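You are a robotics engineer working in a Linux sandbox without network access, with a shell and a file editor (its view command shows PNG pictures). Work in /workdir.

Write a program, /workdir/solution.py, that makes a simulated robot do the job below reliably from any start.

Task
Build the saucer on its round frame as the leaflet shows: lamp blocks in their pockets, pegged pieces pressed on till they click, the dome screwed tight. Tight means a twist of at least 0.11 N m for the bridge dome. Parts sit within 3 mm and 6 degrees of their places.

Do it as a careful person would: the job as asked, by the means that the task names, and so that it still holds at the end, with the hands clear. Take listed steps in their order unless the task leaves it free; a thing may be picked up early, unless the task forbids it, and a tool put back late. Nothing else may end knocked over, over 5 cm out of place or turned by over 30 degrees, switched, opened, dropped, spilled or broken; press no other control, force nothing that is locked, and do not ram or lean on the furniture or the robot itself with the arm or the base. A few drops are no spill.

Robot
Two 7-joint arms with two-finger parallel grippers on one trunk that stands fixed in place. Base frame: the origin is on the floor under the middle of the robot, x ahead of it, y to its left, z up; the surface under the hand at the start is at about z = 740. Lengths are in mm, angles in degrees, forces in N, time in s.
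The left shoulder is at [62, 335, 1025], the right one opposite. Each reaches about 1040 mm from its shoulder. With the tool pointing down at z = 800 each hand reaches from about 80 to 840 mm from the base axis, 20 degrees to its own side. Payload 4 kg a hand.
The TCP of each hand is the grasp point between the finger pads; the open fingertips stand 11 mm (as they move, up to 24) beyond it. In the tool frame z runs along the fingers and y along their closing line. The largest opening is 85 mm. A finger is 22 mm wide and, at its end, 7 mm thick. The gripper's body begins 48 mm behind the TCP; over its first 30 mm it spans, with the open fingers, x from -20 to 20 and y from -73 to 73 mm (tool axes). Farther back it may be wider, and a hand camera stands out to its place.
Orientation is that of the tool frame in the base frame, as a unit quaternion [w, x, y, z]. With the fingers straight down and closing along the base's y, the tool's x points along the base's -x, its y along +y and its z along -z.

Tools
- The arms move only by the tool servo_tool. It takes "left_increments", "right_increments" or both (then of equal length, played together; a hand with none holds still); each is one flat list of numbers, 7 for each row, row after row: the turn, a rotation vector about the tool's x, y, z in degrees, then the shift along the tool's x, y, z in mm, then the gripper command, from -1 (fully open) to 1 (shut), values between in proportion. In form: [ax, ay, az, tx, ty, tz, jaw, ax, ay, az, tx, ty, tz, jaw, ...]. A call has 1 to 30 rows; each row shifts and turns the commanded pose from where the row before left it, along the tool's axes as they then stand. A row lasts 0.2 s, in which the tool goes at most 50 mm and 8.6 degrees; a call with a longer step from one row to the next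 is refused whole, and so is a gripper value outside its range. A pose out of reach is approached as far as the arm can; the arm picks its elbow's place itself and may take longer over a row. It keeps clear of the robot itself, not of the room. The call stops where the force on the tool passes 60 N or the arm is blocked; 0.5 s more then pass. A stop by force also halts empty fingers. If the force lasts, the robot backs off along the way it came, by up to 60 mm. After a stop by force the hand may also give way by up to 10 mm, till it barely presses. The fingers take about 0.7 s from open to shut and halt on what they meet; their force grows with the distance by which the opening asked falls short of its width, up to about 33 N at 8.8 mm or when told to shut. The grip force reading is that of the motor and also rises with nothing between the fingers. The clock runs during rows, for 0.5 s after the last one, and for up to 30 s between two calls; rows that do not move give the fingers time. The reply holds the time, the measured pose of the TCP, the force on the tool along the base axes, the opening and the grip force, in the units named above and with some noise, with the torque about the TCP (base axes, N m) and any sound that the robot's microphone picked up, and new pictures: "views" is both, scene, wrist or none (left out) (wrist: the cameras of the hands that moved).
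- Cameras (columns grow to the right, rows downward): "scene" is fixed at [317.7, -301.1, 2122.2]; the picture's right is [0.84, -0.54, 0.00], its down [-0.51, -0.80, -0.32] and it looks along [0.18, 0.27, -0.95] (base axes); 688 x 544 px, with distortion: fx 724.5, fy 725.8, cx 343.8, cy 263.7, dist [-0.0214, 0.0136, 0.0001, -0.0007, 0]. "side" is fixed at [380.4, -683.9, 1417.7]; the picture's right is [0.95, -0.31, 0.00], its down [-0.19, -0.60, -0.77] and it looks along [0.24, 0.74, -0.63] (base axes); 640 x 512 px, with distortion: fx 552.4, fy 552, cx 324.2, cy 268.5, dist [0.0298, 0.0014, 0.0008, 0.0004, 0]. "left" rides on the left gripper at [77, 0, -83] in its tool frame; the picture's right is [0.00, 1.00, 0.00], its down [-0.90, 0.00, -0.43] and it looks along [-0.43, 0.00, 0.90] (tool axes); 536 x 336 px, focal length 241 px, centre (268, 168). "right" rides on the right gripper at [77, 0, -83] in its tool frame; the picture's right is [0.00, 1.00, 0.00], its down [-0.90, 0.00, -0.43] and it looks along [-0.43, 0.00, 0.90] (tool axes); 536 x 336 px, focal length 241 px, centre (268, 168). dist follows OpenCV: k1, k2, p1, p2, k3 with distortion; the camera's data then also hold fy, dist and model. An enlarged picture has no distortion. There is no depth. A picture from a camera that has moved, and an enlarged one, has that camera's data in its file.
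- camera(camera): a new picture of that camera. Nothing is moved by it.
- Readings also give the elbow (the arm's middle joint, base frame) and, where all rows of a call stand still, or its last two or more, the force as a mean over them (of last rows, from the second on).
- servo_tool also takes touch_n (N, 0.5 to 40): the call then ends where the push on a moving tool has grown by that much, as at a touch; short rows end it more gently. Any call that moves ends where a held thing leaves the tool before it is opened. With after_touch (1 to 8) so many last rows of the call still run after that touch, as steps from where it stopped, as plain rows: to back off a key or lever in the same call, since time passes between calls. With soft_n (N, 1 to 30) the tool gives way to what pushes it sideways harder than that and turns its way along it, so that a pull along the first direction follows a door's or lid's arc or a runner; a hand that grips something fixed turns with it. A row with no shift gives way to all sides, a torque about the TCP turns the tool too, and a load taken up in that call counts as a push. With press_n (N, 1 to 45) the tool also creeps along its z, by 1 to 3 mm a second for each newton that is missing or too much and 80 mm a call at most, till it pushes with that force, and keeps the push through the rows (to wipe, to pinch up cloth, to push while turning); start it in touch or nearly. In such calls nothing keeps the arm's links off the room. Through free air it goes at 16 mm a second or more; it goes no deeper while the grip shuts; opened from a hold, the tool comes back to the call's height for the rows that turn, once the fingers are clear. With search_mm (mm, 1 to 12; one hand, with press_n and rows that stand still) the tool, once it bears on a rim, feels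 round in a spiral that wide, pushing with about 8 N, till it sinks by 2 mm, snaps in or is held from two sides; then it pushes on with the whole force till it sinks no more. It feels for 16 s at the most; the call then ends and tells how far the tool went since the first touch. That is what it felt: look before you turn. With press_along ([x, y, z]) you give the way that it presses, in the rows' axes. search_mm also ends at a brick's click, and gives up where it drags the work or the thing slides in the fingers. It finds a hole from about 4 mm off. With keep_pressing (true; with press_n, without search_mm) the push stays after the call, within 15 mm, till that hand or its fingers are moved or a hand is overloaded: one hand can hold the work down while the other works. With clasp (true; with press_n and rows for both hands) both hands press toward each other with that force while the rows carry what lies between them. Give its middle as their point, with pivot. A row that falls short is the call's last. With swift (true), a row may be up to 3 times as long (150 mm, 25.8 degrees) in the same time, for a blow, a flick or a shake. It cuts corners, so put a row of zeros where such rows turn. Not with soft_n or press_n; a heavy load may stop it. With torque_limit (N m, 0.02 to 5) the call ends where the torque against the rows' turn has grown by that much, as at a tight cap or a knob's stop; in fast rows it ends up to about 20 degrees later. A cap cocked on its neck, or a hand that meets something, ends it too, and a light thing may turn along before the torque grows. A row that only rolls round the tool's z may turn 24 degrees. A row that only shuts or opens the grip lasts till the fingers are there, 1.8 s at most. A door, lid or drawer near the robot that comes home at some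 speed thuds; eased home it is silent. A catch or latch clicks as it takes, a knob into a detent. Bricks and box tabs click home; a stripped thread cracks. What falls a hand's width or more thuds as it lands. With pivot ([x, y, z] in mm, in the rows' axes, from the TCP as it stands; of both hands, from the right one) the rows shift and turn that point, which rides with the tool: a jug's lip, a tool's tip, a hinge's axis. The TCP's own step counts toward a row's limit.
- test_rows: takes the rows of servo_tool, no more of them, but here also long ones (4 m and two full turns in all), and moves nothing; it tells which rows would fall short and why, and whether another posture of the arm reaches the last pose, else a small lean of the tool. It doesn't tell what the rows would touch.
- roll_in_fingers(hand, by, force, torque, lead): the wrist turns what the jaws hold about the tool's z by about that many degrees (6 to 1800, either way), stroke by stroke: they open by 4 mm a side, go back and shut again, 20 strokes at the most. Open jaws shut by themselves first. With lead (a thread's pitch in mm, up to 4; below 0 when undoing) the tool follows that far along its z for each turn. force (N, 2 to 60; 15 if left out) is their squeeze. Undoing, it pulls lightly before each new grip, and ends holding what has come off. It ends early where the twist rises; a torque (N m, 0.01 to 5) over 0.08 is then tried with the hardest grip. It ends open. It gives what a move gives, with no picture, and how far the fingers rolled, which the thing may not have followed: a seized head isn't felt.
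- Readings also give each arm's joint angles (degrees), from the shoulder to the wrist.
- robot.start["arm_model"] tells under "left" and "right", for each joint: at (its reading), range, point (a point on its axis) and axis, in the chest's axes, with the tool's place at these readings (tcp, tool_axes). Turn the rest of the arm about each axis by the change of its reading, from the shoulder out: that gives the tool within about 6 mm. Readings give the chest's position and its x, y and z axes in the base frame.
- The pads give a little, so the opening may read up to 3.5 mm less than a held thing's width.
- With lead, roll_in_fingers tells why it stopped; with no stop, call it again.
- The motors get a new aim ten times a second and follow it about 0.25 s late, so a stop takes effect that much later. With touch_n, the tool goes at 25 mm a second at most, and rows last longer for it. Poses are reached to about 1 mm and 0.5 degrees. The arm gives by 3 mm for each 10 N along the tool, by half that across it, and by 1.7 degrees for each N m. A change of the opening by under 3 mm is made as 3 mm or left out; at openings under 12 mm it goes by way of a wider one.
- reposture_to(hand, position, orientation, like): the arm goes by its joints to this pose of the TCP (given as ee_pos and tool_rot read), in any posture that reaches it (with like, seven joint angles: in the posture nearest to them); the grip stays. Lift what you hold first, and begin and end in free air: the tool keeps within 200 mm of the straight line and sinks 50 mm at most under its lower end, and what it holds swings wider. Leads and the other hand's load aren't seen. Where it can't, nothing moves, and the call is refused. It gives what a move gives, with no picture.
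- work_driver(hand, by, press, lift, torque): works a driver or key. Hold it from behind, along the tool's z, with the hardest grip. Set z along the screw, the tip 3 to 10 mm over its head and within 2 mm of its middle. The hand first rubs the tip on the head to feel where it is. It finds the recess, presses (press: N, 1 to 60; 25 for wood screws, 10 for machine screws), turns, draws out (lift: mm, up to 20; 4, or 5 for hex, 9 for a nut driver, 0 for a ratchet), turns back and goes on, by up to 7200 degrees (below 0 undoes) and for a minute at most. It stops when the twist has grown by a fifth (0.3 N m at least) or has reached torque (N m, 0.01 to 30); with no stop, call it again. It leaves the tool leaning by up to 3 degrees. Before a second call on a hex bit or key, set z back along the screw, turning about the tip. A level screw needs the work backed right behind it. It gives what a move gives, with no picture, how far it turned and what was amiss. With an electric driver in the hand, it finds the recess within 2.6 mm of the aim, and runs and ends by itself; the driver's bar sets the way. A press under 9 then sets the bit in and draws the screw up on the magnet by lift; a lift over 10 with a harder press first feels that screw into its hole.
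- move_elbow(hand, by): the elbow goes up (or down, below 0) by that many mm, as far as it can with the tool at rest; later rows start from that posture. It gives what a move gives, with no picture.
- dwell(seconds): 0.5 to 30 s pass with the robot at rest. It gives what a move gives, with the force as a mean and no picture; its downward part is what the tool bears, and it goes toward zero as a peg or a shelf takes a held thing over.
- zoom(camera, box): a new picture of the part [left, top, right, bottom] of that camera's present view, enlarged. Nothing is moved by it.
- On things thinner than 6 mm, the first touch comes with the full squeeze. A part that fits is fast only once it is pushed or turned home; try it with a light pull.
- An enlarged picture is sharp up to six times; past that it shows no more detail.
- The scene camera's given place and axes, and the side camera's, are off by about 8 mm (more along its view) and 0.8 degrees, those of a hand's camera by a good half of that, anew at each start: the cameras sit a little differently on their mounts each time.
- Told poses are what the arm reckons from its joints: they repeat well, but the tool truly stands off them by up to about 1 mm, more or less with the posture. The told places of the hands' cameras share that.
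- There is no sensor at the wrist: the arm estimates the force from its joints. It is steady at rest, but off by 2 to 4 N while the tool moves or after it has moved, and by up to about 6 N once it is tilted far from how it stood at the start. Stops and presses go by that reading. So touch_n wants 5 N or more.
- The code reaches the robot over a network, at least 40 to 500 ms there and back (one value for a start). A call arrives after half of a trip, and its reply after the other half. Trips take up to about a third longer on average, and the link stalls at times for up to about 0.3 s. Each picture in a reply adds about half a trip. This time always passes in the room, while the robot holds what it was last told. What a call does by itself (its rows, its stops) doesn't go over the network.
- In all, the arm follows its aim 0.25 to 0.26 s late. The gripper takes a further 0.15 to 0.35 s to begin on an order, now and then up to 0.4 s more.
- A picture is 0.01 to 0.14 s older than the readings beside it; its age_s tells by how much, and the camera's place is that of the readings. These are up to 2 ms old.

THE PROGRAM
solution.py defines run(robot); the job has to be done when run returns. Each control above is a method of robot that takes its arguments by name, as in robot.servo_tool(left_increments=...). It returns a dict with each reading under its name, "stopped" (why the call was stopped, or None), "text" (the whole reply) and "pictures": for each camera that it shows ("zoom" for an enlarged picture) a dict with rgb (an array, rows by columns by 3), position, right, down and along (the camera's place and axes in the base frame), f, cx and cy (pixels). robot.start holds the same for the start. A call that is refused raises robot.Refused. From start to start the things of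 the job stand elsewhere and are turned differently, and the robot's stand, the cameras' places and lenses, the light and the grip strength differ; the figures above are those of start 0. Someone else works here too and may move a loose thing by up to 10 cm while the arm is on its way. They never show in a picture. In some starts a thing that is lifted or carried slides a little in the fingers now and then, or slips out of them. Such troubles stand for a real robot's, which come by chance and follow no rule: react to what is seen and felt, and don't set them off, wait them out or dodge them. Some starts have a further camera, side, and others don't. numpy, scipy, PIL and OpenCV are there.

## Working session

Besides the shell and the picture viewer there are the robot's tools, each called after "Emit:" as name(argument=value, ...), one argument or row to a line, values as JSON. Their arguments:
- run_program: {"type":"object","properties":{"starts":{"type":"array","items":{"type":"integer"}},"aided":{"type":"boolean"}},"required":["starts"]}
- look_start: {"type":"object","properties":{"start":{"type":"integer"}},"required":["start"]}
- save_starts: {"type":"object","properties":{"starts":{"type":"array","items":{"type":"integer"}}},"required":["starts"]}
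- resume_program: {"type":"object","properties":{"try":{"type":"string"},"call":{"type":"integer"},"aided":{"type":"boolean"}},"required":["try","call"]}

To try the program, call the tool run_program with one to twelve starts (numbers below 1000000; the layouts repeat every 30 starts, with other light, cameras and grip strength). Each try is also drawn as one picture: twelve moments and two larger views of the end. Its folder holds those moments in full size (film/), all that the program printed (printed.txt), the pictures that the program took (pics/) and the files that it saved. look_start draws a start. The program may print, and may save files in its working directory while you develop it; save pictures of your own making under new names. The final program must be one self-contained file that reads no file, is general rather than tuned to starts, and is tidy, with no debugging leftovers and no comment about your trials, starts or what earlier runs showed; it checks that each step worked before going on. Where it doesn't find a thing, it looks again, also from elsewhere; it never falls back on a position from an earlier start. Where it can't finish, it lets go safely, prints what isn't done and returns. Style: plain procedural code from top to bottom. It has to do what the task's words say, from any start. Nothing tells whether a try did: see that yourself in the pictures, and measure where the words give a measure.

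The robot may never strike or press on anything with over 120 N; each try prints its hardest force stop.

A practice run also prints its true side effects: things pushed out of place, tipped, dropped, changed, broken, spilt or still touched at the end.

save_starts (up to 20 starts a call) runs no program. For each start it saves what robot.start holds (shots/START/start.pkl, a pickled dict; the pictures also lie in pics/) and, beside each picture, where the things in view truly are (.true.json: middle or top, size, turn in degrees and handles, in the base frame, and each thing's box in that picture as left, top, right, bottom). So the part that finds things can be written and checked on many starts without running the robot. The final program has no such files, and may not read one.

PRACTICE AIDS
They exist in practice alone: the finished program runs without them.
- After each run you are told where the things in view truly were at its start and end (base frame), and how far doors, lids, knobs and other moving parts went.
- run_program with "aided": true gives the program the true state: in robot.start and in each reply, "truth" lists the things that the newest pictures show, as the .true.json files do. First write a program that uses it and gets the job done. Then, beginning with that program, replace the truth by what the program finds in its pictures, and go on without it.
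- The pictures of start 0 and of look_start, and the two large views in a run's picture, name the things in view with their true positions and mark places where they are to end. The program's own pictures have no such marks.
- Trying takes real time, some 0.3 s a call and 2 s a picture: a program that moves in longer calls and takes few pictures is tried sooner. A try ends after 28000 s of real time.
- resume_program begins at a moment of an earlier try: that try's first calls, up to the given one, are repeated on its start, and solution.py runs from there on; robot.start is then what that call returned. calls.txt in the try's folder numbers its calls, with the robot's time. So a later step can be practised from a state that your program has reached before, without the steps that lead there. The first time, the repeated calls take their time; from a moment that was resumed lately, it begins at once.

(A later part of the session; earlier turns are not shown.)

Emit:
run_program(
  starts=[0,18,20,22,23,26,24,29,5,15,21,28],
)

```text
start 0: the program ran to its end; ended at 1561 s after 717 calls; force stops 0; side effects: none; picture: runs/019_start0/film.png
truly, at the start (base frame, mm): window lamp block middle [469.0, 439.0, 744.0], turned 80.0 degrees; window lamp block middle [466.0, -70.0, 744.0], turned 56.0 degrees; window lamp block middle [459.0, 154.0, 744.0], turned 37.0 degrees; window lamp block middle [498.0, 73.0, 756.0], turned -156.0 degrees; window lamp block middle [483.0, -9.0, 756.0], turned -59.0 degrees; window lamp block middle [517.0, 159.0, 756.0], turned -134.0 degrees; bridge tower middle [688.0, -330.0, 768.0], turned 158.0 degrees; red hatch deck panel middle [638.0, 274.0, 757.0], turned -126.0 degrees; yellow hatch deck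 panel middle [535.0, 413.0, 757.0], turned 178.0 degrees; blue hatch deck panel middle [790.0, 458.0, 757.0], turned 88.0 degrees; green hatch deck panel middle [642.0, 480.0, 757.0], turned 106.0 degrees; orange hatch deck panel middle [731.0, 270.0, 757.0], turned 8.0 degrees; black hatch deck panel middle [502.0, 271.0, 757.0], turned 73.0 degrees; purple band hull piece middle [774.0, -177.0, 764.0], turned 90.0 degrees; white band hull piece middle [539.0, -155.0, 764.0], turned 87.0 degrees; teal band hull piece middle [637.0, -155.0, 764.0], turned -22.0 degrees
truly, at the end (base frame, mm): window lamp block middle [743.0, 0.0, 759.0], turned 50.0 degrees; window lamp block middle [661.0, -34.0, 759.0], turned -6.0 degrees; window lamp block middle [588.0, 16.0, 759.0], turned -62.0 degrees; window lamp block middle [661.0, 154.0, 759.0], turned -174.0 degrees; window lamp block middle [743.0, 120.0, 759.0], turned -50.0 degrees; window lamp block middle [588.0, 104.0, 759.0], turned -118.0 degrees; bridge tower middle [670.0, 60.0, 776.0], turned -172.0 degrees; red hatch deck panel middle [742.0, 122.0, 765.0], turned -90.0 degrees; yellow hatch deck panel middle [660.0, 148.0, 766.0], turned -90.0 degrees; blue hatch deck panel middle [592.0, 108.0, 766.0], turned -90.0 degrees; green hatch deck panel middle [592.0, 11.0, 765.0], turned -90.0 degrees; orange hatch deck panel middle [660.0, -28.0, 765.0], turned -90.0 degrees; black hatch deck panel middle [742.0, -2.0, 765.0], turned -90.0 degrees; purple band hull piece middle [685.0, 98.0, 772.0], turned -90.0 degrees; white band hull piece middle [627.0, 60.0, 772.0], turned -90.0 degrees; teal band hull piece middle [686.0, 21.0, 772.0], turned -90.0 degrees
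85, 0.81, 0.81, 0.79, 0.59, 0.58] [537.76, -59.44, 755.95] 1.1
    sits 178.89 -45.21 0.0
    pregrasp left 0 48 0.23 0.83 [1.5, 0.65, 0.43]
    down None [-1.48, -1.39, 0.89] [2.8, 0.0, -1.4]
    gap 31.9 32 [1.2, -0.2, -2.0]
    held 31.9 0.65 [-1.0, 0.12, -0.49] [0.08, -0.0, -0.0]
    held 31.9 0.78 [0.02, 0.09, -0.24] [0.01, -0.52, -0.0]
    frame 0.86 [1.12, -0.21, 0.97] 0.01
    align 1.36 24.11 0.47
    held 31.9 0.76 [0.03, -0.02, -0.06] [0.01, -0.06, 0.0]
    frame 0.85 [-0.2, 0.16, -0.08] 0.03
    align 0.27 12.32 0.17
    touch True [-0.41, 0.67, 3.31] [1.6, -0.8, 1.5] [] 1329.7
    end [-0.41, 0.67, 3.31]
    roll ['time: 1393.8', 'fingers rolled: 840.0', 'strokes: 6'] [670.6, 60.0, 821.8] 47.5
    !! stopped roll_in_fingers the twist at the wrist rose to the torque asked for
    roll ['time: 1460.6', 'fingers rolled: 579.0', 'strokes: 6', 'stopped: the twist at the wrist rose to the torque asked for'] [670.6, 59.9, 820.1] 47.1
    frame 0.82 [0.42, -0.05, -0.17] 0.07
    placed 0.81
    sits 0.17 0.5 0.47
19 beacon t 1465.4 cpu 82
    inspect beacon left 0.92 [0.84, 0.84, 0.68, 0.64, 0.6, 0.58, 0.55, 0.55] [794.12, -87.46, 756.78] 1.63
    mat 0.95 [2.53, -0.0, 0.01]
    sits 151.8 -42.07 1.75
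    detour [('right', 13.6, 10, [541.0, -57.0, 749.0], 0)]
    pregrasp right 10 29.6 9.75 0.86 [-1.03, 0.38, 0.05]
    down None [0.79, -2.49, 0.15] [-0.4, 0.1, 0.8]
    gap 13.7 13.6 [-0.5, 0.1, 0.6]
    held 13.7 0.78 [0.02, 0.08, -0.0] [0.09, -0.02, 0.02]
    held 13.7 0.88 [-0.0, 0.0, 0.0] [0.06, -0.01, 0.01]
    lowered None [0.31, -0.44, 2.03] [0.3, -1.3, 4.6] 10.03 0.0
    inspect beacon right 0.74 [0.74, 0.74, 0.51, 0.51, 0.47, 0.43, 0.42, 0.41] [542.09, -57.32, 756.78] 0.77
    sits 249.27 -42.06 0.0
    pregrasp left 10 29.6 10.36 0.89 [1.29, 0.11, 0.04]
    down None [0.2, -0.0, 0.25] [3.1, 2.2, -0.2]
    gap 13.3 13.6 [3.2, 2.1, -0.5]
    held 13.3 0.81 [-0.52, 0.13, -0.15] [-0.01, 0.17, -0.0]
    held 13.3 0.77 [-0.06, 0.04, 0.03] [0.0, -0.01, 0.0]
    frame 0.83 [0.12, 0.17, -0.06] 0.04
    align 1.41 25.34 0.2
    held 13.3 0.73 [0.01, 0.01, 0.01] [0.01, 0.07, 0.0]
    frame 0.82 [-0.22, 0.07, -0.04] 0.01
    align 0.25 12.28 0.26
    touch True [-0.18, -0.02, 6.06] [-0.2, 1.2, 1.4] [] 1541.0
    press ['the left tool went since the first touch: [-0.1, 0.1, -7.2]', 'heard: snap'] [1.4, 1.2, -0.9] 13.3 1548.3
    end [-0.28, -0.22, -1.44]
    frame 0.83 [-0.03, -0.1, -0.09] -0.04
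    placed 0.88
    sits 0.3 0.44 0.49
The saucer is built.

start 18: the program ran to its end; ended at 1373 s after 605 calls; force stops 0; side effects: pressed on wallx+ with the arm or base; picture: runs/019_start18/film.png
truly, at the start (base frame, mm): window lamp block middle [356.0, 65.0, 756.0], turned 0.0 degrees; window lamp block middle [376.0, 23.0, 756.0], turned 131.0 degrees; window lamp block middle [333.0, 26.0, 756.0], turned 26.0 degrees; window lamp block middle [319.0, -70.0, 752.0], turned 19.0 degrees; window lamp block middle [361.0, -26.0, 756.0], turned -157.0 degrees; window lamp block middle [319.0, -126.0, 752.0], turned -38.0 degrees; bridge tower middle [545.0, -390.0, 768.0], turned -90.0 degrees; red hatch deck panel middle [488.0, 174.0, 757.0], turned -126.0 degrees; yellow hatch deck panel middle [347.0, 321.0, 757.0], turned -156.0 degrees; blue hatch deck panel middle [672.0, 326.0, 754.0], turned 75.0 degrees; green hatch deck panel middle [486.0, 318.0, 757.0], turned 64.0 degrees; orange hatch deck panel middle [634.0, 185.0, 757.0], turned 18.0 degrees; black hatch deck panel middle [390.0, 170.0, 757.0], turned -53.0 degrees; purple band hull piece middle [610.0, -236.0, 764.0], turned -156.0 degrees; white band hull piece middle [317.0, -378.0, 761.0], turned -85.0 degrees; teal band hull piece middle [404.0, -242.0, 764.0], turned 156.0 degrees
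truly, at the end (base frame, mm): window lamp block middle [511.0, 54.0, 759.0], turned 6.0 degrees; window lamp block middle [592.0, 20.0, 759.0], turned 130.0 degrees; window lamp block middle [592.0, -101.0, 759.0], turned 50.0 degrees; window lamp block middle [510.0, -134.0, 759.0], turned -6.0 degrees; window lamp block middle [437.0, 4.0, 759.0], turned -118.0 degrees; window lamp block middle [437.0, -84.0, 759.0], turned -62.0 degrees; bridge tower middle [545.0, -390.0, 768.0], turned -90.0 degrees; red hatch deck panel middle [488.0, 174.0, 757.0], turned -126.0 degrees; yellow hatch deck panel middle [347.0, 321.0, 757.0], turned -156.0 degrees; blue hatch deck panel middle [672.0, 326.0, 754.0], turned 75.0 degrees; green hatch deck panel middle [486.0, 318.0, 757.0], turned 64.0 degrees; orange hatch deck panel middle [634.0, 185.0, 757.0], turned 18.0 degrees; black hatch deck panel middle [390.0, 170.0, 757.0], turned -53.0 degrees; purple band hull piece middle [610.0, -236.0, 764.0], turned -156.0 degrees; white band hull piece middle [317.0, -378.0, 761.0], turned -84.0 degrees; teal band hull piece middle [404.0, -242.0, 764.0], turned 156.0 degrees
ed servo_tool stopped in row 8 (left hand): the arm was blocked (upper arm on something outside); the commanded pose is now the measured one
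yellow panel: the arm was stopped on its way
    !! stopped servo_tool stopped in row 7 (left hand): the arm was blocked (upper arm on something outside); the commanded pose is now the measured one
yellow panel: the arm was stopped on its way
    !! stopped servo_tool stopped in row 7 (left hand): the arm was blocked (upper arm on something outside); the commanded pose is now the measured one
yellow panel: the arm was stopped on its way
    !! stopped servo_tool stopped in row 7 (left hand): the arm was blocked (upper arm on something outside); the commanded pose is now the measured one
yellow panel: the arm was stopped on its way
    !! stopped servo_tool stopped in row 6 (left hand): the arm was blocked (upper arm on something outside); the commanded pose is now the measured one
yellow panel: the arm was stopped on its way
    !! stopped servo_tool stopped in row 6 (left hand): the arm was blocked (upper arm on something outside); the commanded pose is now the measured one
yellow panel: the arm was stopped on its way
    !! stopped servo_tool stopped in row 5 (left hand): the arm was blocked (upper arm on something outside); the commanded pose is now the measured one
yellow panel: the arm was stopped on its way
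    !! stopped servo_tool stopped in row 5 (left hand): the arm was blocked (upper arm on something outside); the commanded pose is now the measured one
yellow panel: the arm was stopped on its way
    !! stopped servo_tool stopped in row 6 (left hand): the arm was blocked (upper arm on something outside); the commanded pose is now the measured one
yellow panel: the arm was stopped on its way
    !! stopped servo_tool stopped in row 5 (left hand): the arm was blocked (upper arm on something outside); the commanded pose is now the measured one
yellow panel: the arm was stopped on its way
    !! stopped servo_tool stopped in row 5 (left hand): the arm was blocked (upper arm on something outside); the commanded pose is now the measured one
yellow panel: the arm was stopped on its way
    !! stopped servo_tool stopped in row 3 (left hand): the arm was blocked (upper arm on something outside); the commanded pose is now the measured one
the arm was stopped on its way
Not done: yellow panel, blue panel, red panel, black panel, orange panel, green panel, teal hull, white hull, purple hull, wedge, tower, dome, beacon

start 20: the program ran to its end; ended at 1635 s after 682 calls; force stops 0; side effects: none; picture: runs/019_start20/film.png
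truly, at the start (base frame, mm): window lamp block middle [365.0, 153.0, 756.0], turned -115.0 degrees; window lamp block middle [317.0, 59.0, 746.0], turned -110.0 degrees; window lamp block middle [317.0, 151.0, 744.0], turned -91.0 degrees; window lamp block middle [329.0, 110.0, 756.0], turned 63.0 degrees; window lamp block middle [364.0, -55.0, 756.0], turned -21.0 degrees; window lamp block middle [317.0, -93.0, 744.0], turned 89.0 degrees; bridge tower middle [562.0, -378.0, 764.0], turned 170.0 degrees; red hatch deck panel middle [488.0, 274.0, 757.0], turned -126.0 degrees; yellow hatch deck panel middle [385.0, 413.0, 757.0], turned 178.0 degrees; blue hatch deck panel middle [619.0, 426.0, 757.0], turned 54.0 degrees; green hatch deck panel middle [486.0, 418.0, 757.0], turned 64.0 degrees; orange hatch deck panel middle [663.0, 283.0, 754.0], turned 170.0 degrees; black hatch deck panel middle [390.0, 270.0, 757.0], turned -53.0 degrees; purple band hull piece middle [647.0, -116.0, 764.0], turned -80.0 degrees; white band hull piece middle [351.0, -204.0, 764.0], turned 175.0 degrees; teal band hull piece middle [500.0, -140.0, 764.0], turned 59.0 degrees
truly, at the end (base frame, mm): window lamp block middle [511.0, 154.0, 759.0], turned -174.0 degrees; window lamp block middle [592.0, -1.0, 759.0], turned 50.0 degrees; window lamp block middle [510.0, -34.0, 759.0], turned 174.0 degrees; window lamp block middle [593.0, 121.0, 759.0], turned -50.0 degrees; window lamp block middle [437.0, 105.0, 759.0], turned 62.0 degrees; window lamp block middle [437.0, 16.0, 759.0], turned -62.0 degrees; bridge tower middle [520.0, 60.0, 776.0], turned 81.0 degrees; red hatch deck panel middle [591.0, 122.0, 765.0], turned -90.0 degrees; yellow hatch deck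 panel middle [510.0, 148.0, 765.0], turned -90.0 degrees; blue hatch deck panel middle [442.0, 109.0, 765.0], turned -90.0 degrees; green hatch deck panel middle [442.0, 12.0, 765.0], turned -90.0 degrees; orange hatch deck panel middle [510.0, -28.0, 765.0], turned -90.0 degrees; black hatch deck panel middle [591.0, -1.0, 765.0], turned -90.0 degrees; purple band hull piece middle [536.0, 99.0, 772.0], turned -90.0 degrees; white band hull piece middle [477.0, 61.0, 772.0], turned -90.0 degrees; teal band hull piece middle [536.0, 22.0, 772.0], turned -90.0 degrees
.35] 0.1
    align 0.34 60.02 0.37
    held 54.0 0.86 [0.03, -0.01, -0.05] [0.03, -0.02, 0.01]
    frame 0.87 [-0.13, 0.08, 0.07] 0.07
    align 1.11 48.97 0.2
    held 54.0 0.85 [-0.01, -0.03, -0.02] [0.03, 0.0, -0.0]
    frame 0.88 [-0.02, -0.14, 0.01] 0.12
    align 0.34 48.81 0.31
    touch False [-1.34, -0.14, 0.11] [3.7, -0.1, 1.2] [] 1409.1
    end [-1.34, -0.14, 0.11]
    frame 0.86 [0.09, -0.05, -0.21] 0.0
    placed 0.78
    sits 0.84 0.31 0.08
18 dome t 1414.7 cpu 96
    inspect dome right 0.84 [0.84, 0.84, 0.8, 0.75, 0.74, 0.74, 0.63, 0.57] [663.75, -349.36, 746.18] 0.1
    mat 0.83 [0.63, 0.13, 0.0]
    sits 434.33 -54.64 0.0
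    pregrasp right 0 48 0.47 0.88 [0.28, -0.26, 0.12]
    down None [-0.97, -0.1, 0.55] [3.6, -1.1, 0.4]
    gap 31.5 32 [3.6, -1.1, 0.4]
    held 31.5 0.83 [-0.06, -0.05, -0.05] [0.1, -0.13, 0.0]
    held 31.5 0.81 [-0.04, 0.02, 0.09] [0.11, 0.11, 0.0]
    frame 0.87 [0.01, -0.02, -0.15] 0.16
    align 1.16 24.37 0.35
    held 31.5 0.82 [-0.03, 0.02, 0.1] [0.07, 0.05, 0.0]
    frame 0.87 [0.16, -0.02, 0.08] 0.19
    align 0.27 12.11 0.35
    touch True [-0.09, -0.1, 4.4] [2.2, 0.4, 3.1] [] 1448.2
    end [-0.09, -0.1, 4.4]
    roll ['time: 1513.1', 'fingers rolled: 850.0', 'strokes: 6'] [520.4, 60.8, 823.0] 47.1
    !! stopped roll_in_fingers the twist at the wrist rose to the torque asked for
    roll ['time: 1579.7', 'fingers rolled: 579.0', 'strokes: 6', 'stopped: the twist at the wrist rose to the torque asked for'] [520.1, 61.1, 822.0] 47.1
    frame 0.8 [-0.13, 0.16, -0.11] 0.05
    placed 0.88
    sits 0.21 0.23 0.22
19 beacon t 1585.1 cpu 97
    inspect beacon right 0.86 [0.85, 0.85, 0.58, 0.55, 0.55, 0.54, 0.5, 0.47] [699.22, -214.61, 745.91] 0.29
    sits 289.41 -51.68 0.0
    pregrasp right 0 29.6 0.11 0.89 [-0.16, -0.18, -0.0]
    down None [0.61, -0.17, 0.19] [3.4, 0.5, 2.0]
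    gap 13.1 13.6 [3.4, 0.5, 2.3]
    held 13.1 0.8 [0.06, -0.02, 0.01] [0.03, -0.03, 0.0]
    held 13.1 0.84 [0.05, 0.05, 0.06] [0.01, 0.04, -0.0]
    frame 0.78 [-0.05, -0.27, 0.01] 0.09
    align 0.77 23.31 0.09
    held 13.1 0.84 [-0.01, -0.0, 0.08] [0.01, 0.12, 0.0]
    frame 0.75 [0.22, -0.2, -0.28] 0.17
    align 0.19 12.1 0.13
    touch True [0.02, -0.1, 7.1] [2.5, -0.3, 2.7] [] 1618.3
    press ['the right tool went since the first touch: [-0.2, -0.2, -6.4]', 'heard: snap'] [2.2, -1.7, 2.8] 13.1 1622.0
    end [-0.38, -0.3, 0.7]
    frame 0.79 [0.06, 0.15, 0.08] -0.01
    placed 0.96
    sits 0.24 0.05 0.47
The saucer is built.

start 22: the program ran to its end; ended at 4146 s after 1733 calls; force stops 0; side effects: none; picture: runs/019_start22/film.png
truly, at the start (base frame, mm): window lamp block middle [437.0, 66.0, 756.0], turned 31.0 degrees; window lamp block middle [456.0, 23.0, 756.0], turned 0.0 degrees; window lamp block middle [419.0, 7.0, 746.0], turned -105.0 degrees; window lamp block middle [463.0, -44.0, 756.0], turned 48.0 degrees; window lamp block middle [413.0, -229.0, 746.0], turned -128.0 degrees; window lamp block middle [413.0, -301.0, 744.0], turned 50.0 degrees; bridge tower middle [492.0, -431.0, 768.0], turned -166.0 degrees; red hatch deck panel middle [588.0, 174.0, 757.0], turned -126.0 degrees; yellow hatch deck panel middle [434.0, 379.0, 753.0], turned 129.0 degrees; blue hatch deck panel middle [772.0, 303.0, 754.0], turned 165.0 degrees; green hatch deck panel middle [568.0, 327.0, 757.0], turned -92.0 degrees; orange hatch deck panel middle [681.0, 171.0, 757.0], turned 8.0 degrees; black hatch deck panel middle [442.0, 189.0, 757.0], turned 130.0 degrees; purple band hull piece middle [811.0, -366.0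, 754.0], turned -112.0 degrees; white band hull piece middle [490.0, -254.0, 764.0], turned 87.0 degrees; teal band hull piece middle [587.0, -255.0, 764.0], turned -22.0 degrees
truly, at the end (base frame, mm): window lamp block middle [611.0, -134.0, 759.0], turned -6.0 degrees; window lamp block middle [537.0, 4.0, 759.0], turned 62.0 degrees; window lamp block middle [693.0, -101.0, 759.0], turned -130.0 degrees; window lamp block middle [693.0, 21.0, 759.0], turned -50.0 degrees; window lamp block middle [610.0, 54.0, 759.0], turned -174.0 degrees; window lamp block middle [537.0, -84.0, 759.0], turned -62.0 degrees; bridge tower middle [492.0, -431.0, 768.0], turned -166.0 degrees; red hatch deck panel middle [691.0, 22.0, 766.0], turned -90.0 degrees; yellow hatch deck panel middle [609.0, 48.0, 766.0], turned -90.0 degrees; blue hatch deck panel middle [542.0, 9.0, 765.0], turned -90.0 degrees; green hatch deck panel middle [542.0, -89.0, 766.0], turned -90.0 degrees; orange hatch deck panel middle [610.0, -128.0, 766.0], turned -90.0 degrees; black hatch deck panel middle [691.0, -101.0, 765.0], turned -90.0 degrees; purple band hull piece middle [811.0, -366.0, 754.0], turned -112.0 degrees; white band hull piece middle [577.0, -40.0, 772.0], turned -90.0 degrees; teal band hull piece middle [636.0, -78.0, 772.0], turned -90.0 degrees
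-431.68, 768.5] 0.16
    found dome 0.83 [771.79, -114.02, 746.02] 7.23
    found wedge 0.91 [617.35, -480.63, 762.06] 0.81
    inspect beacon right 0.4 [0.4, 0.4] [680.27, 3.82, 781.28] 48.22
purple hull: it was not found
    move_elbow left
    frame 0.83 [620.14, -40.77, 749.57] 0.07
    inspect purple hull right 0.55 [0.55, 0.35] [786.04, -351.91, 752.14] 0.29
    found tower 0.91 [492.03, -431.86, 768.55] 0.07
    found dome 0.74 [771.16, -113.85, 744.94] 4.93
    inspect beacon right 0.37 [0.37, 0.35, 0.23, 0.23] [381.08, -280.91, 746.52] 89.79
    inspect beacon right 0.39 [0.39, 0.38, 0.37, 0.35, 0.33] [382.92, -262.95, 746.88] 95.71
    found wedge 0.89 [617.64, -481.0, 761.74] 1.29
    inspect beacon right 0.34 [0.34, 0.33, 0.32, 0.31, 0.31, 0.3, 0.3, 0.29] [702.9, -38.54, 764.99] 0.66
    reposture_to left
    reposture_to right
    frame 0.84 [619.99, -40.69, 749.82] 0.08
    inspect purple hull right 0.44 [0.44] [826.59, -395.6, 753.66] 1.46
    inspect purple hull right 0.56 [0.56, 0.35] [786.06, -352.06, 752.44] 0.77
    found tower 0.92 [491.55, -431.8, 768.52] 0.16
    found dome 0.83 [772.02, -113.74, 745.1] 3.39
    found wedge 0.91 [617.33, -480.71, 761.8] 0.84
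    inspect beacon right 0.42 [0.42, 0.41] [680.92, 2.86, 781.26] 46.27
purple hull: it was not found
    frame 0.83 [620.14, -40.52, 749.34] 0.09
    inspect purple hull right 0.55 [0.55, 0.36] [786.08, -351.89, 753.04] 0.95
    found tower 0.9 [492.08, -432.06, 768.0] 0.44
    found dome 0.75 [771.36, -114.04, 745.13] 4.8
    inspect beacon right 0.35 [0.35, 0.33, 0.23] [381.12, -249.51, 746.41] 89.59
    inspect beacon left 0.2 [0.2, 0.19] [376.69, 187.25, 748.64] 45.11
    inspect beacon right 0.31 [0.31, 0.31, 0.28, 0.28] [786.23, -334.37, 744.42] 90.38
    found wedge 0.89 [617.53, -480.77, 761.52] 0.96
    inspect beacon right 0.44 [0.44, 0.42] [685.83, 1.65, 782.17] 43.58
    inspect beacon right 0.35 [0.35, 0.34, 0.34, 0.34, 0.34, 0.33, 0.31, 0.3] [702.43, -28.47, 764.92] 92.61
    reposture_to right
    frame 0.84 [620.33, -40.85, 750.18] 0.07
    inspect purple hull right 0.56 [0.56] [786.22, -351.98, 752.51] 0.24
    found tower 0.92 [491.76, -431.7, 768.35] 0.23
    found dome 0.82 [772.24, -113.39, 745.67] 4.35
    inspect beacon right 0.66 [0.26, 0.25] [800.45, -290.72, 747.88] 40.3
    found beacon 0.47 [800.49, -290.69, 747.86] 40.05
    found wedge 0.92 [617.53, -480.95, 761.69] 0.6
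purple hull: it was not found
Not done: purple hull, wedge, tower, dome, beacon

start 23: the program ran to its end; ended at 2683 s after 1105 calls; force stops 0; side effects: none; picture: runs/019_start23/film.png
truly, at the start (base frame, mm): window lamp block middle [351.0, 109.0, 744.0], turned 50.0 degrees; window lamp block middle [427.0, 177.0, 756.0], turned 50.0 degrees; window lamp block middle [364.0, 3.0, 744.0], turned -104.0 degrees; window lamp block middle [369.0, 348.0, 744.0], turned 88.0 degrees; window lamp block middle [367.0, -272.0, 751.0], turned -21.0 degrees; window lamp block middle [353.0, 63.0, 744.0], turned 59.0 degrees; bridge tower middle [571.0, -296.0, 768.0], turned 111.0 degrees; red hatch deck panel middle [538.0, 274.0, 757.0], turned -126.0 degrees; yellow hatch deck panel middle [407.0, 454.0, 757.0], turned 113.0 degrees; blue hatch deck panel middle [688.0, 466.0, 757.0], turned -113.0 degrees; green hatch deck panel middle [536.0, 418.0, 757.0], turned 64.0 degrees; orange hatch deck panel middle [675.0, 316.0, 757.0], turned -67.0 degrees; black hatch deck panel middle [385.0, 264.0, 757.0], turned -11.0 degrees; purple band hull piece middle [677.0, -245.0, 764.0], turned -84.0 degrees; white band hull piece middle [419.0, -171.0, 764.0], turned 72.0 degrees; teal band hull piece middle [537.0, -155.0, 764.0], turned -22.0 degrees
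truly, at the end (base frame, mm): window lamp block middle [640.0, 122.0, 759.0], turned -50.0 degrees; window lamp block middle [558.0, 154.0, 759.0], turned 6.0 degrees; window lamp block middle [559.0, -33.0, 759.0], turned -6.0 degrees; window lamp block middle [486.0, 16.0, 759.0], turned 118.0 degrees; window lamp block middle [485.0, 105.0, 759.0], turned 62.0 degrees; window lamp block middle [641.0, 1.0, 759.0], turned 50.0 degrees; bridge tower middle [571.0, -296.0, 768.0], turned 111.0 degrees; red hatch deck panel middle [639.0, 123.0, 765.0], turned -90.0 degrees; yellow hatch deck panel middle [557.0, 149.0, 766.0], turned -90.0 degrees; blue hatch deck panel middle [489.0, 109.0, 766.0], turned -90.0 degrees; green hatch deck panel middle [489.0, 12.0, 766.0], turned -90.0 degrees; orange hatch deck panel middle [558.0, -27.0, 765.0], turned -90.0 degrees; black hatch deck panel middle [639.0, -1.0, 765.0], turned -90.0 degrees; purple band hull piece middle [581.0, 100.0, 784.0], turned -82.0 degrees; white band hull piece middle [524.0, 66.0, 772.0], turned -97.0 degrees; teal band hull piece middle [583.0, 22.0, 772.0], turned -90.0 degrees
 0.77 [668.41, -91.41, 755.66] 4.15
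    found wedge 0.92 [543.22, -387.19, 762.71] 14.49
    inspect purple hull left 0.86 [0.86, 0.56, 0.49, 0.46] [582.94, 103.19, 782.52] 27.74
    found purple hull 0.5 [582.94, 103.18, 782.46] 27.79
    inspect purple hull left 0.85 [0.85, 0.55, 0.47, 0.44] [582.78, 103.21, 782.57] 27.75
    sits 2.02 12.07 28.28
    pregrasp left 4.0 61.2 27.71 0.9 [0.23, -0.47, -0.13]
    down None [0.99, -0.59, 0.3] [0.5, -2.3, -1.2]
    gap 44.9 45.2 [2.1, -2.7, -2.4]
    press ['the left tool went since the first touch: [-0.9, 0.7, 0.4]'] [1.5, -3.8, -3.0] 44.9 2516.2
    frame 0.79 [1.1, 0.08, 1.4] 0.36
    placed 0.32
purple hull: it does not sit right
    inspect purple hull left 0.88 [0.67, 0.57, 0.49, 0.46] [582.44, 102.54, 782.49] 26.65
    sits 3.04 10.64 27.19
    pregrasp left 4.0 61.2 26.61 0.87 [0.27, -0.37, -0.25]
    down None [-0.17, 0.37, -0.07] [1.0, -2.8, -1.1]
    gap 44.9 45.2 [1.9, -3.8, -1.6]
    press ['the left tool went since the first touch: [-0.7, 1.0, 0.5]'] [0.4, -2.3, 0.1] 44.9 2546.9
    frame 0.79 [-0.06, -0.21, 0.06] 0.39
    placed 0.3
purple hull: it does not sit right
    frame 0.63 [567.99, 60.76, 749.64] 0.29
    found tower 0.87 [571.11, -295.8, 768.49] 0.35
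    found dome 0.73 [719.67, -56.99, 746.31] 8.35
    found beacon 0.76 [668.14, -90.96, 755.84] 1.88
    found wedge 0.9 [543.4, -386.94, 762.69] 14.27
    inspect purple hull left 0.84 [0.84, 0.56, 0.46, 0.43] [582.47, 102.51, 783.19] 26.96
    found purple hull 0.51 [582.45, 102.52, 783.21] 27.03
    inspect purple hull left 0.86 [0.86, 0.56, 0.46, 0.46] [582.52, 102.59, 782.68] 26.87
    sits 2.04 12.24 27.52
    pregrasp left 4.0 61.2 26.91 0.89 [0.27, -0.08, -0.3]
    down None [0.03, -0.22, 0.49] [-0.1, -2.8, -2.2]
    gap 44.9 45.2 [1.4, -2.4, 0.4]
    press ['the left tool went since the first touch: [-0.8, 1.2, -0.1]'] [-2.6, -3.6, 11.1] 44.9 2635.9
    frame 0.78 [1.09, -0.5, 1.46] 0.48
    placed 0.35
purple hull: it does not sit right
    inspect purple hull left 0.87 [0.87, 0.58, 0.48, 0.45] [582.5, 102.56, 782.3] 26.46
    sits 3.02 10.37 27.01
    pregrasp left 4.0 61.2 25.98 0.88 [0.07, -0.24, 0.0]
    down None [1.62, 2.22, -1.42] [0.8, -2.3, -2.1]
    gap 44.9 45.2 [-0.3, -2.1, 1.1]
    press ['the left tool went since the first touch: [-0.4, 1.0, 0.0]'] [0.9, -2.6, 0.0] 44.9 2671.7
    frame 0.79 [0.07, 0.39, -0.01] 0.48
    placed 0.31
purple hull: it does not sit right
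Not done: purple hull, wedge, tower, dome, beacon

start 26: the program ran to its end; ended at 67 s after 38 calls; force stops 0; side effects: none; picture: runs/019_start26/film.png
truly, at the start (base frame, mm): window lamp block middle [315.0, 44.0, 756.0], turned 176.0 degrees; window lamp block middle [306.0, 123.0, 756.0], turned 0.0 degrees; window lamp block middle [306.0, 81.0, 756.0], turned 0.0 degrees; window lamp block middle [268.0, 51.0, 752.0], turned -36.0 degrees; window lamp block middle [323.0, 159.0, 756.0], turned 22.0 degrees; window lamp block middle [259.0, 122.0, 744.0], turned 59.0 degrees; bridge tower middle [413.0, -282.0, 768.0], turned 48.0 degrees; red hatch deck panel middle [438.0, 274.0, 757.0], turned -126.0 degrees; yellow hatch deck panel middle [328.0, 489.0, 756.0], turned 176.0 degrees; blue hatch deck panel middle [584.0, 416.0, 757.0], turned 4.0 degrees; green hatch deck panel middle [428.0, 417.0, 757.0], turned 171.0 degrees; orange hatch deck panel middle [602.0, 236.0, 757.0], turned 100.0 degrees; black hatch deck panel middle [294.0, 277.0, 757.0], turned -129.0 degrees; purple band hull piece middle [592.0, -149.0, 764.0], turned -1.0 degrees; white band hull piece middle [289.0, -135.0, 764.0], turned 62.0 degrees; teal band hull piece middle [394.0, -129.0, 764.0], turned 172.0 degrees
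truly, at the end (base frame, mm): window lamp block middle [315.0, 44.0, 756.0], turned 176.0 degrees; window lamp block middle [306.0, 123.0, 756.0], turned 0.0 degrees; window lamp block middle [306.0, 81.0, 756.0], turned 0.0 degrees; window lamp block middle [268.0, 51.0, 752.0], turned -36.0 degrees; window lamp block middle [323.0, 159.0, 756.0], turned 22.0 degrees; window lamp block middle [259.0, 122.0, 744.0], turned 59.0 degrees; bridge tower middle [413.0, -282.0, 768.0], turned 48.0 degrees; red hatch deck panel middle [438.0, 274.0, 757.0], turned -126.0 degrees; yellow hatch deck panel middle [328.0, 489.0, 756.0], turned 176.0 degrees; blue hatch deck panel middle [584.0, 416.0, 757.0], turned 4.0 degrees; green hatch deck panel middle [428.0, 417.0, 757.0], turned 171.0 degrees; orange hatch deck panel middle [602.0, 236.0, 757.0], turned 100.0 degrees; black hatch deck panel middle [294.0, 277.0, 757.0], turned -129.0 degrees; purple band hull piece middle [592.0, -149.0, 764.0], turned -1.0 degrees; white band hull piece middle [289.0, -135.0, 764.0], turned 62.0 degrees; teal band hull piece middle [394.0, -129.0, 764.0], turned 172.0 degrees
    frame 0.58 [465.6, 56.78, 748.48] -0.16
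the frame could not be measured
Not done: lamp, lamp, lamp, lamp, lamp, lamp, board, yellow panel, blue panel, red panel, black panel, orange panel, green panel, teal hull, white hull, purple hull, wedge, tower, dome, beacon

start 24: the program ran to its end; ended at 1710 s after 840 calls; force stops 0; side effects: none; picture: runs/019_start24/film.png
truly, at the start (base frame, mm): window lamp block middle [356.0, 115.0, 756.0], turned 0.0 degrees; window lamp block middle [356.0, 73.0, 756.0], turned 0.0 degrees; window lamp block middle [333.0, 27.0, 756.0], turned -137.0 degrees; window lamp block middle [356.0, -11.0, 756.0], turned 0.0 degrees; window lamp block middle [317.0, -86.0, 744.0], turned -103.0 degrees; window lamp block middle [300.0, -364.0, 746.0], turned -50.0 degrees; bridge tower middle [545.0, -340.0, 768.0], turned -90.0 degrees; red hatch deck panel middle [488.0, 224.0, 757.0], turned -126.0 degrees; yellow hatch deck panel middle [385.0, 363.0, 757.0], turned 178.0 degrees; blue hatch deck panel middle [656.0, 423.0, 753.0], turned -33.0 degrees; green hatch deck panel middle [498.0, 424.0, 757.0], turned -49.0 degrees; orange hatch deck panel middle [688.0, 271.0, 753.0], turned -93.0 degrees; black hatch deck panel middle [352.0, 232.0, 757.0], turned -63.0 degrees; purple band hull piece middle [677.0, -377.0, 761.0], turned 106.0 degrees; white band hull piece middle [357.0, -181.0, 764.0], turned 23.0 degrees; teal band hull piece middle [487.0, -205.0, 764.0], turned -22.0 degrees
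truly, at the end (base frame, mm): window lamp block middle [592.0, 70.0, 759.0], turned -50.0 degrees; window lamp block middle [437.0, 55.0, 759.0], turned 62.0 degrees; window lamp block middle [592.0, -51.0, 759.0], turned -130.0 degrees; window lamp block middle [511.0, 104.0, 759.0], turned 6.0 degrees; window lamp block middle [510.0, -84.0, 759.0], turned 174.0 degrees; window lamp block middle [437.0, -34.0, 759.0], turned -62.0 degrees; bridge tower middle [521.0, 10.0, 776.0], turned -90.0 degrees; red hatch deck panel middle [591.0, 71.0, 766.0], turned -90.0 degrees; yellow hatch deck panel middle [510.0, 98.0, 765.0], turned -90.0 degrees; blue hatch deck panel middle [442.0, 59.0, 765.0], turned -90.0 degrees; green hatch deck panel middle [441.0, -38.0, 766.0], turned -90.0 degrees; orange hatch deck panel middle [509.0, -78.0, 765.0], turned -90.0 degrees; black hatch deck panel middle [590.0, -53.0, 765.0], turned -90.0 degrees; purple band hull piece middle [536.0, 48.0, 772.0], turned -90.0 degrees; white band hull piece middle [477.0, 10.0, 772.0], turned -90.0 degrees; teal band hull piece middle [535.0, -29.0, 772.0], turned -90.0 degrees
8, -0.12] -0.24
    align 0.26 59.71 0.16
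    held 52.6 0.86 [0.01, -0.01, -0.04] [-0.0, -0.02, 0.01]
    frame 0.88 [-0.18, 0.1, 0.13] -0.19
    align 0.12 48.88 0.15
    touch False [0.64, -0.15, -0.02] [0.3, -0.6, 0.3] [] 1514.7
    end [0.64, -0.15, -0.02]
    frame 0.88 [0.26, -0.02, -0.19] -0.23
    placed 0.77
    sits 0.4 0.17 0.14
18 dome t 1519.7 cpu 223
    inspect dome right 0.78 [0.78, 0.78, 0.76, 0.76, 0.73, 0.73, 0.56, 0.55] [675.69, -27.65, 745.32] 2.42
    mat 0.77 [0.64, 0.0, -0.07]
    sits 160.37 -55.49 0.0
    pregrasp right 0 38 0.36 0.85 [-0.11, -0.31, 0.34]
    down None [0.3, -0.4, 0.96] [0.6, 0.4, 2.8]
    gap 30.8 32 [-2.0, -0.4, 4.7]
    held 30.8 0.84 [0.82, 0.03, 0.52] [-0.15, -0.04, 0.0]
    held 30.8 0.78 [-0.19, -0.05, 0.22] [0.03, 0.2, -0.0]
    frame 0.86 [0.14, -0.03, 0.05] -0.21
    align 0.27 23.21 0.4
    held 30.8 0.83 [-0.11, 0.01, 0.17] [-0.07, -0.07, 0.0]
    frame 0.87 [-0.08, -0.02, -0.19] -0.18
    align 0.3 11.86 0.19
    touch True [-0.06, 0.18, 4.57] [-0.6, -0.1, 0.6] [] 1545.1
    end [-0.06, 0.18, 4.57]
    roll ['time: 1611.3', 'hardest press of base, trunk or arm so far: 53 N', 'fingers rolled: 960.0', 'strokes: 6'] [520.3, 9.3, 824.2] 47.2
    !! stopped roll_in_fingers the twist at the wrist rose to the torque asked for
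    roll ['time: 1665.2', 'hardest press of base, trunk or arm so far: 53 N', 'fingers rolled: 476.0', 'strokes: 5', 'stopped: the twist at the wrist rose to the torque asked for'] [520.3, 8.9, 824.4] 47.2
    frame 0.85 [-0.04, -0.38, 0.26] -0.31
    placed 0.94
    sits 0.1 0.24 0.41
19 beacon t 1669.6 cpu 225
    inspect beacon right 0.9 [0.9, 0.9, 0.59, 0.55, 0.53, 0.51, 0.47, 0.45] [678.83, -201.8, 745.99] 0.23
    sits 222.06 -51.88 0.0
    pregrasp right 0 29.6 0.23 0.94 [0.2, -0.0, 0.05]
    down None [0.18, 0.8, -0.42] [-0.1, 1.1, 0.3]
    gap 13.3 13.6 [-0.2, 1.1, 0.5]
    held 13.3 0.91 [0.04, -0.02, 0.02] [0.01, 0.0, -0.0]
    held 13.3 0.8 [0.06, 0.09, 0.07] [0.01, 0.07, 0.0]
    frame 0.84 [-0.04, 0.14, -0.3] -0.29
    align 0.38 23.61 0.2
    held 13.3 0.8 [-0.05, -0.06, 0.0] [-0.0, -0.0, -0.0]
    frame 0.84 [-0.07, -0.09, -0.17] -0.34
    align 0.63 11.87 0.2
    touch True [0.15, -0.01, 6.77] [-0.6, -0.6, 1.8] [] 1694.7
    press ['the right tool went since the first touch: [-0.2, -0.1, -6.3]', 'heard: snap'] [-1.3, -0.2, 0.4] 13.3 1698.2
    end [-0.25, -0.11, 0.17]
    frame 0.85 [-0.11, 0.41, -0.07] -0.45
    placed 0.94
    sits 0.23 0.58 0.53
The saucer is built.

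start 29: the program ran to its end; ended at 1519 s after 627 calls; force stops 0; side effects: none; picture: runs/019_start29/film.png
truly, at the start (base frame, mm): window lamp block middle [466.0, 279.0, 744.0], turned 113.0 degrees; window lamp block middle [514.0, 11.0, 756.0], turned -174.0 degrees; window lamp block middle [466.0, -156.0, 746.0], turned -71.0 degrees; window lamp block middle [462.0, 73.0, 752.0], turned -111.0 degrees; window lamp block middle [506.0, -103.0, 756.0], turned 0.0 degrees; window lamp block middle [480.0, -253.0, 756.0], turned -43.0 degrees; bridge tower middle [695.0, -390.0, 768.0], turned -90.0 degrees; red hatch deck panel middle [638.0, 174.0, 757.0], turned -126.0 degrees; yellow hatch deck panel middle [476.0, 378.0, 754.0], turned 178.0 degrees; blue hatch deck panel middle [792.0, 307.0, 757.0], turned 51.0 degrees; green hatch deck panel middle [636.0, 318.0, 757.0], turned 64.0 degrees; orange hatch deck panel middle [731.0, 171.0, 757.0], turned 8.0 degrees; black hatch deck panel middle [503.0, 184.0, 757.0], turned -109.0 degrees; purple band hull piece middle [766.0, -250.0, 764.0], turned 115.0 degrees; white band hull piece middle [540.0, -254.0, 764.0], turned 87.0 degrees; teal band hull piece middle [637.0, -255.0, 764.0], turned -22.0 degrees
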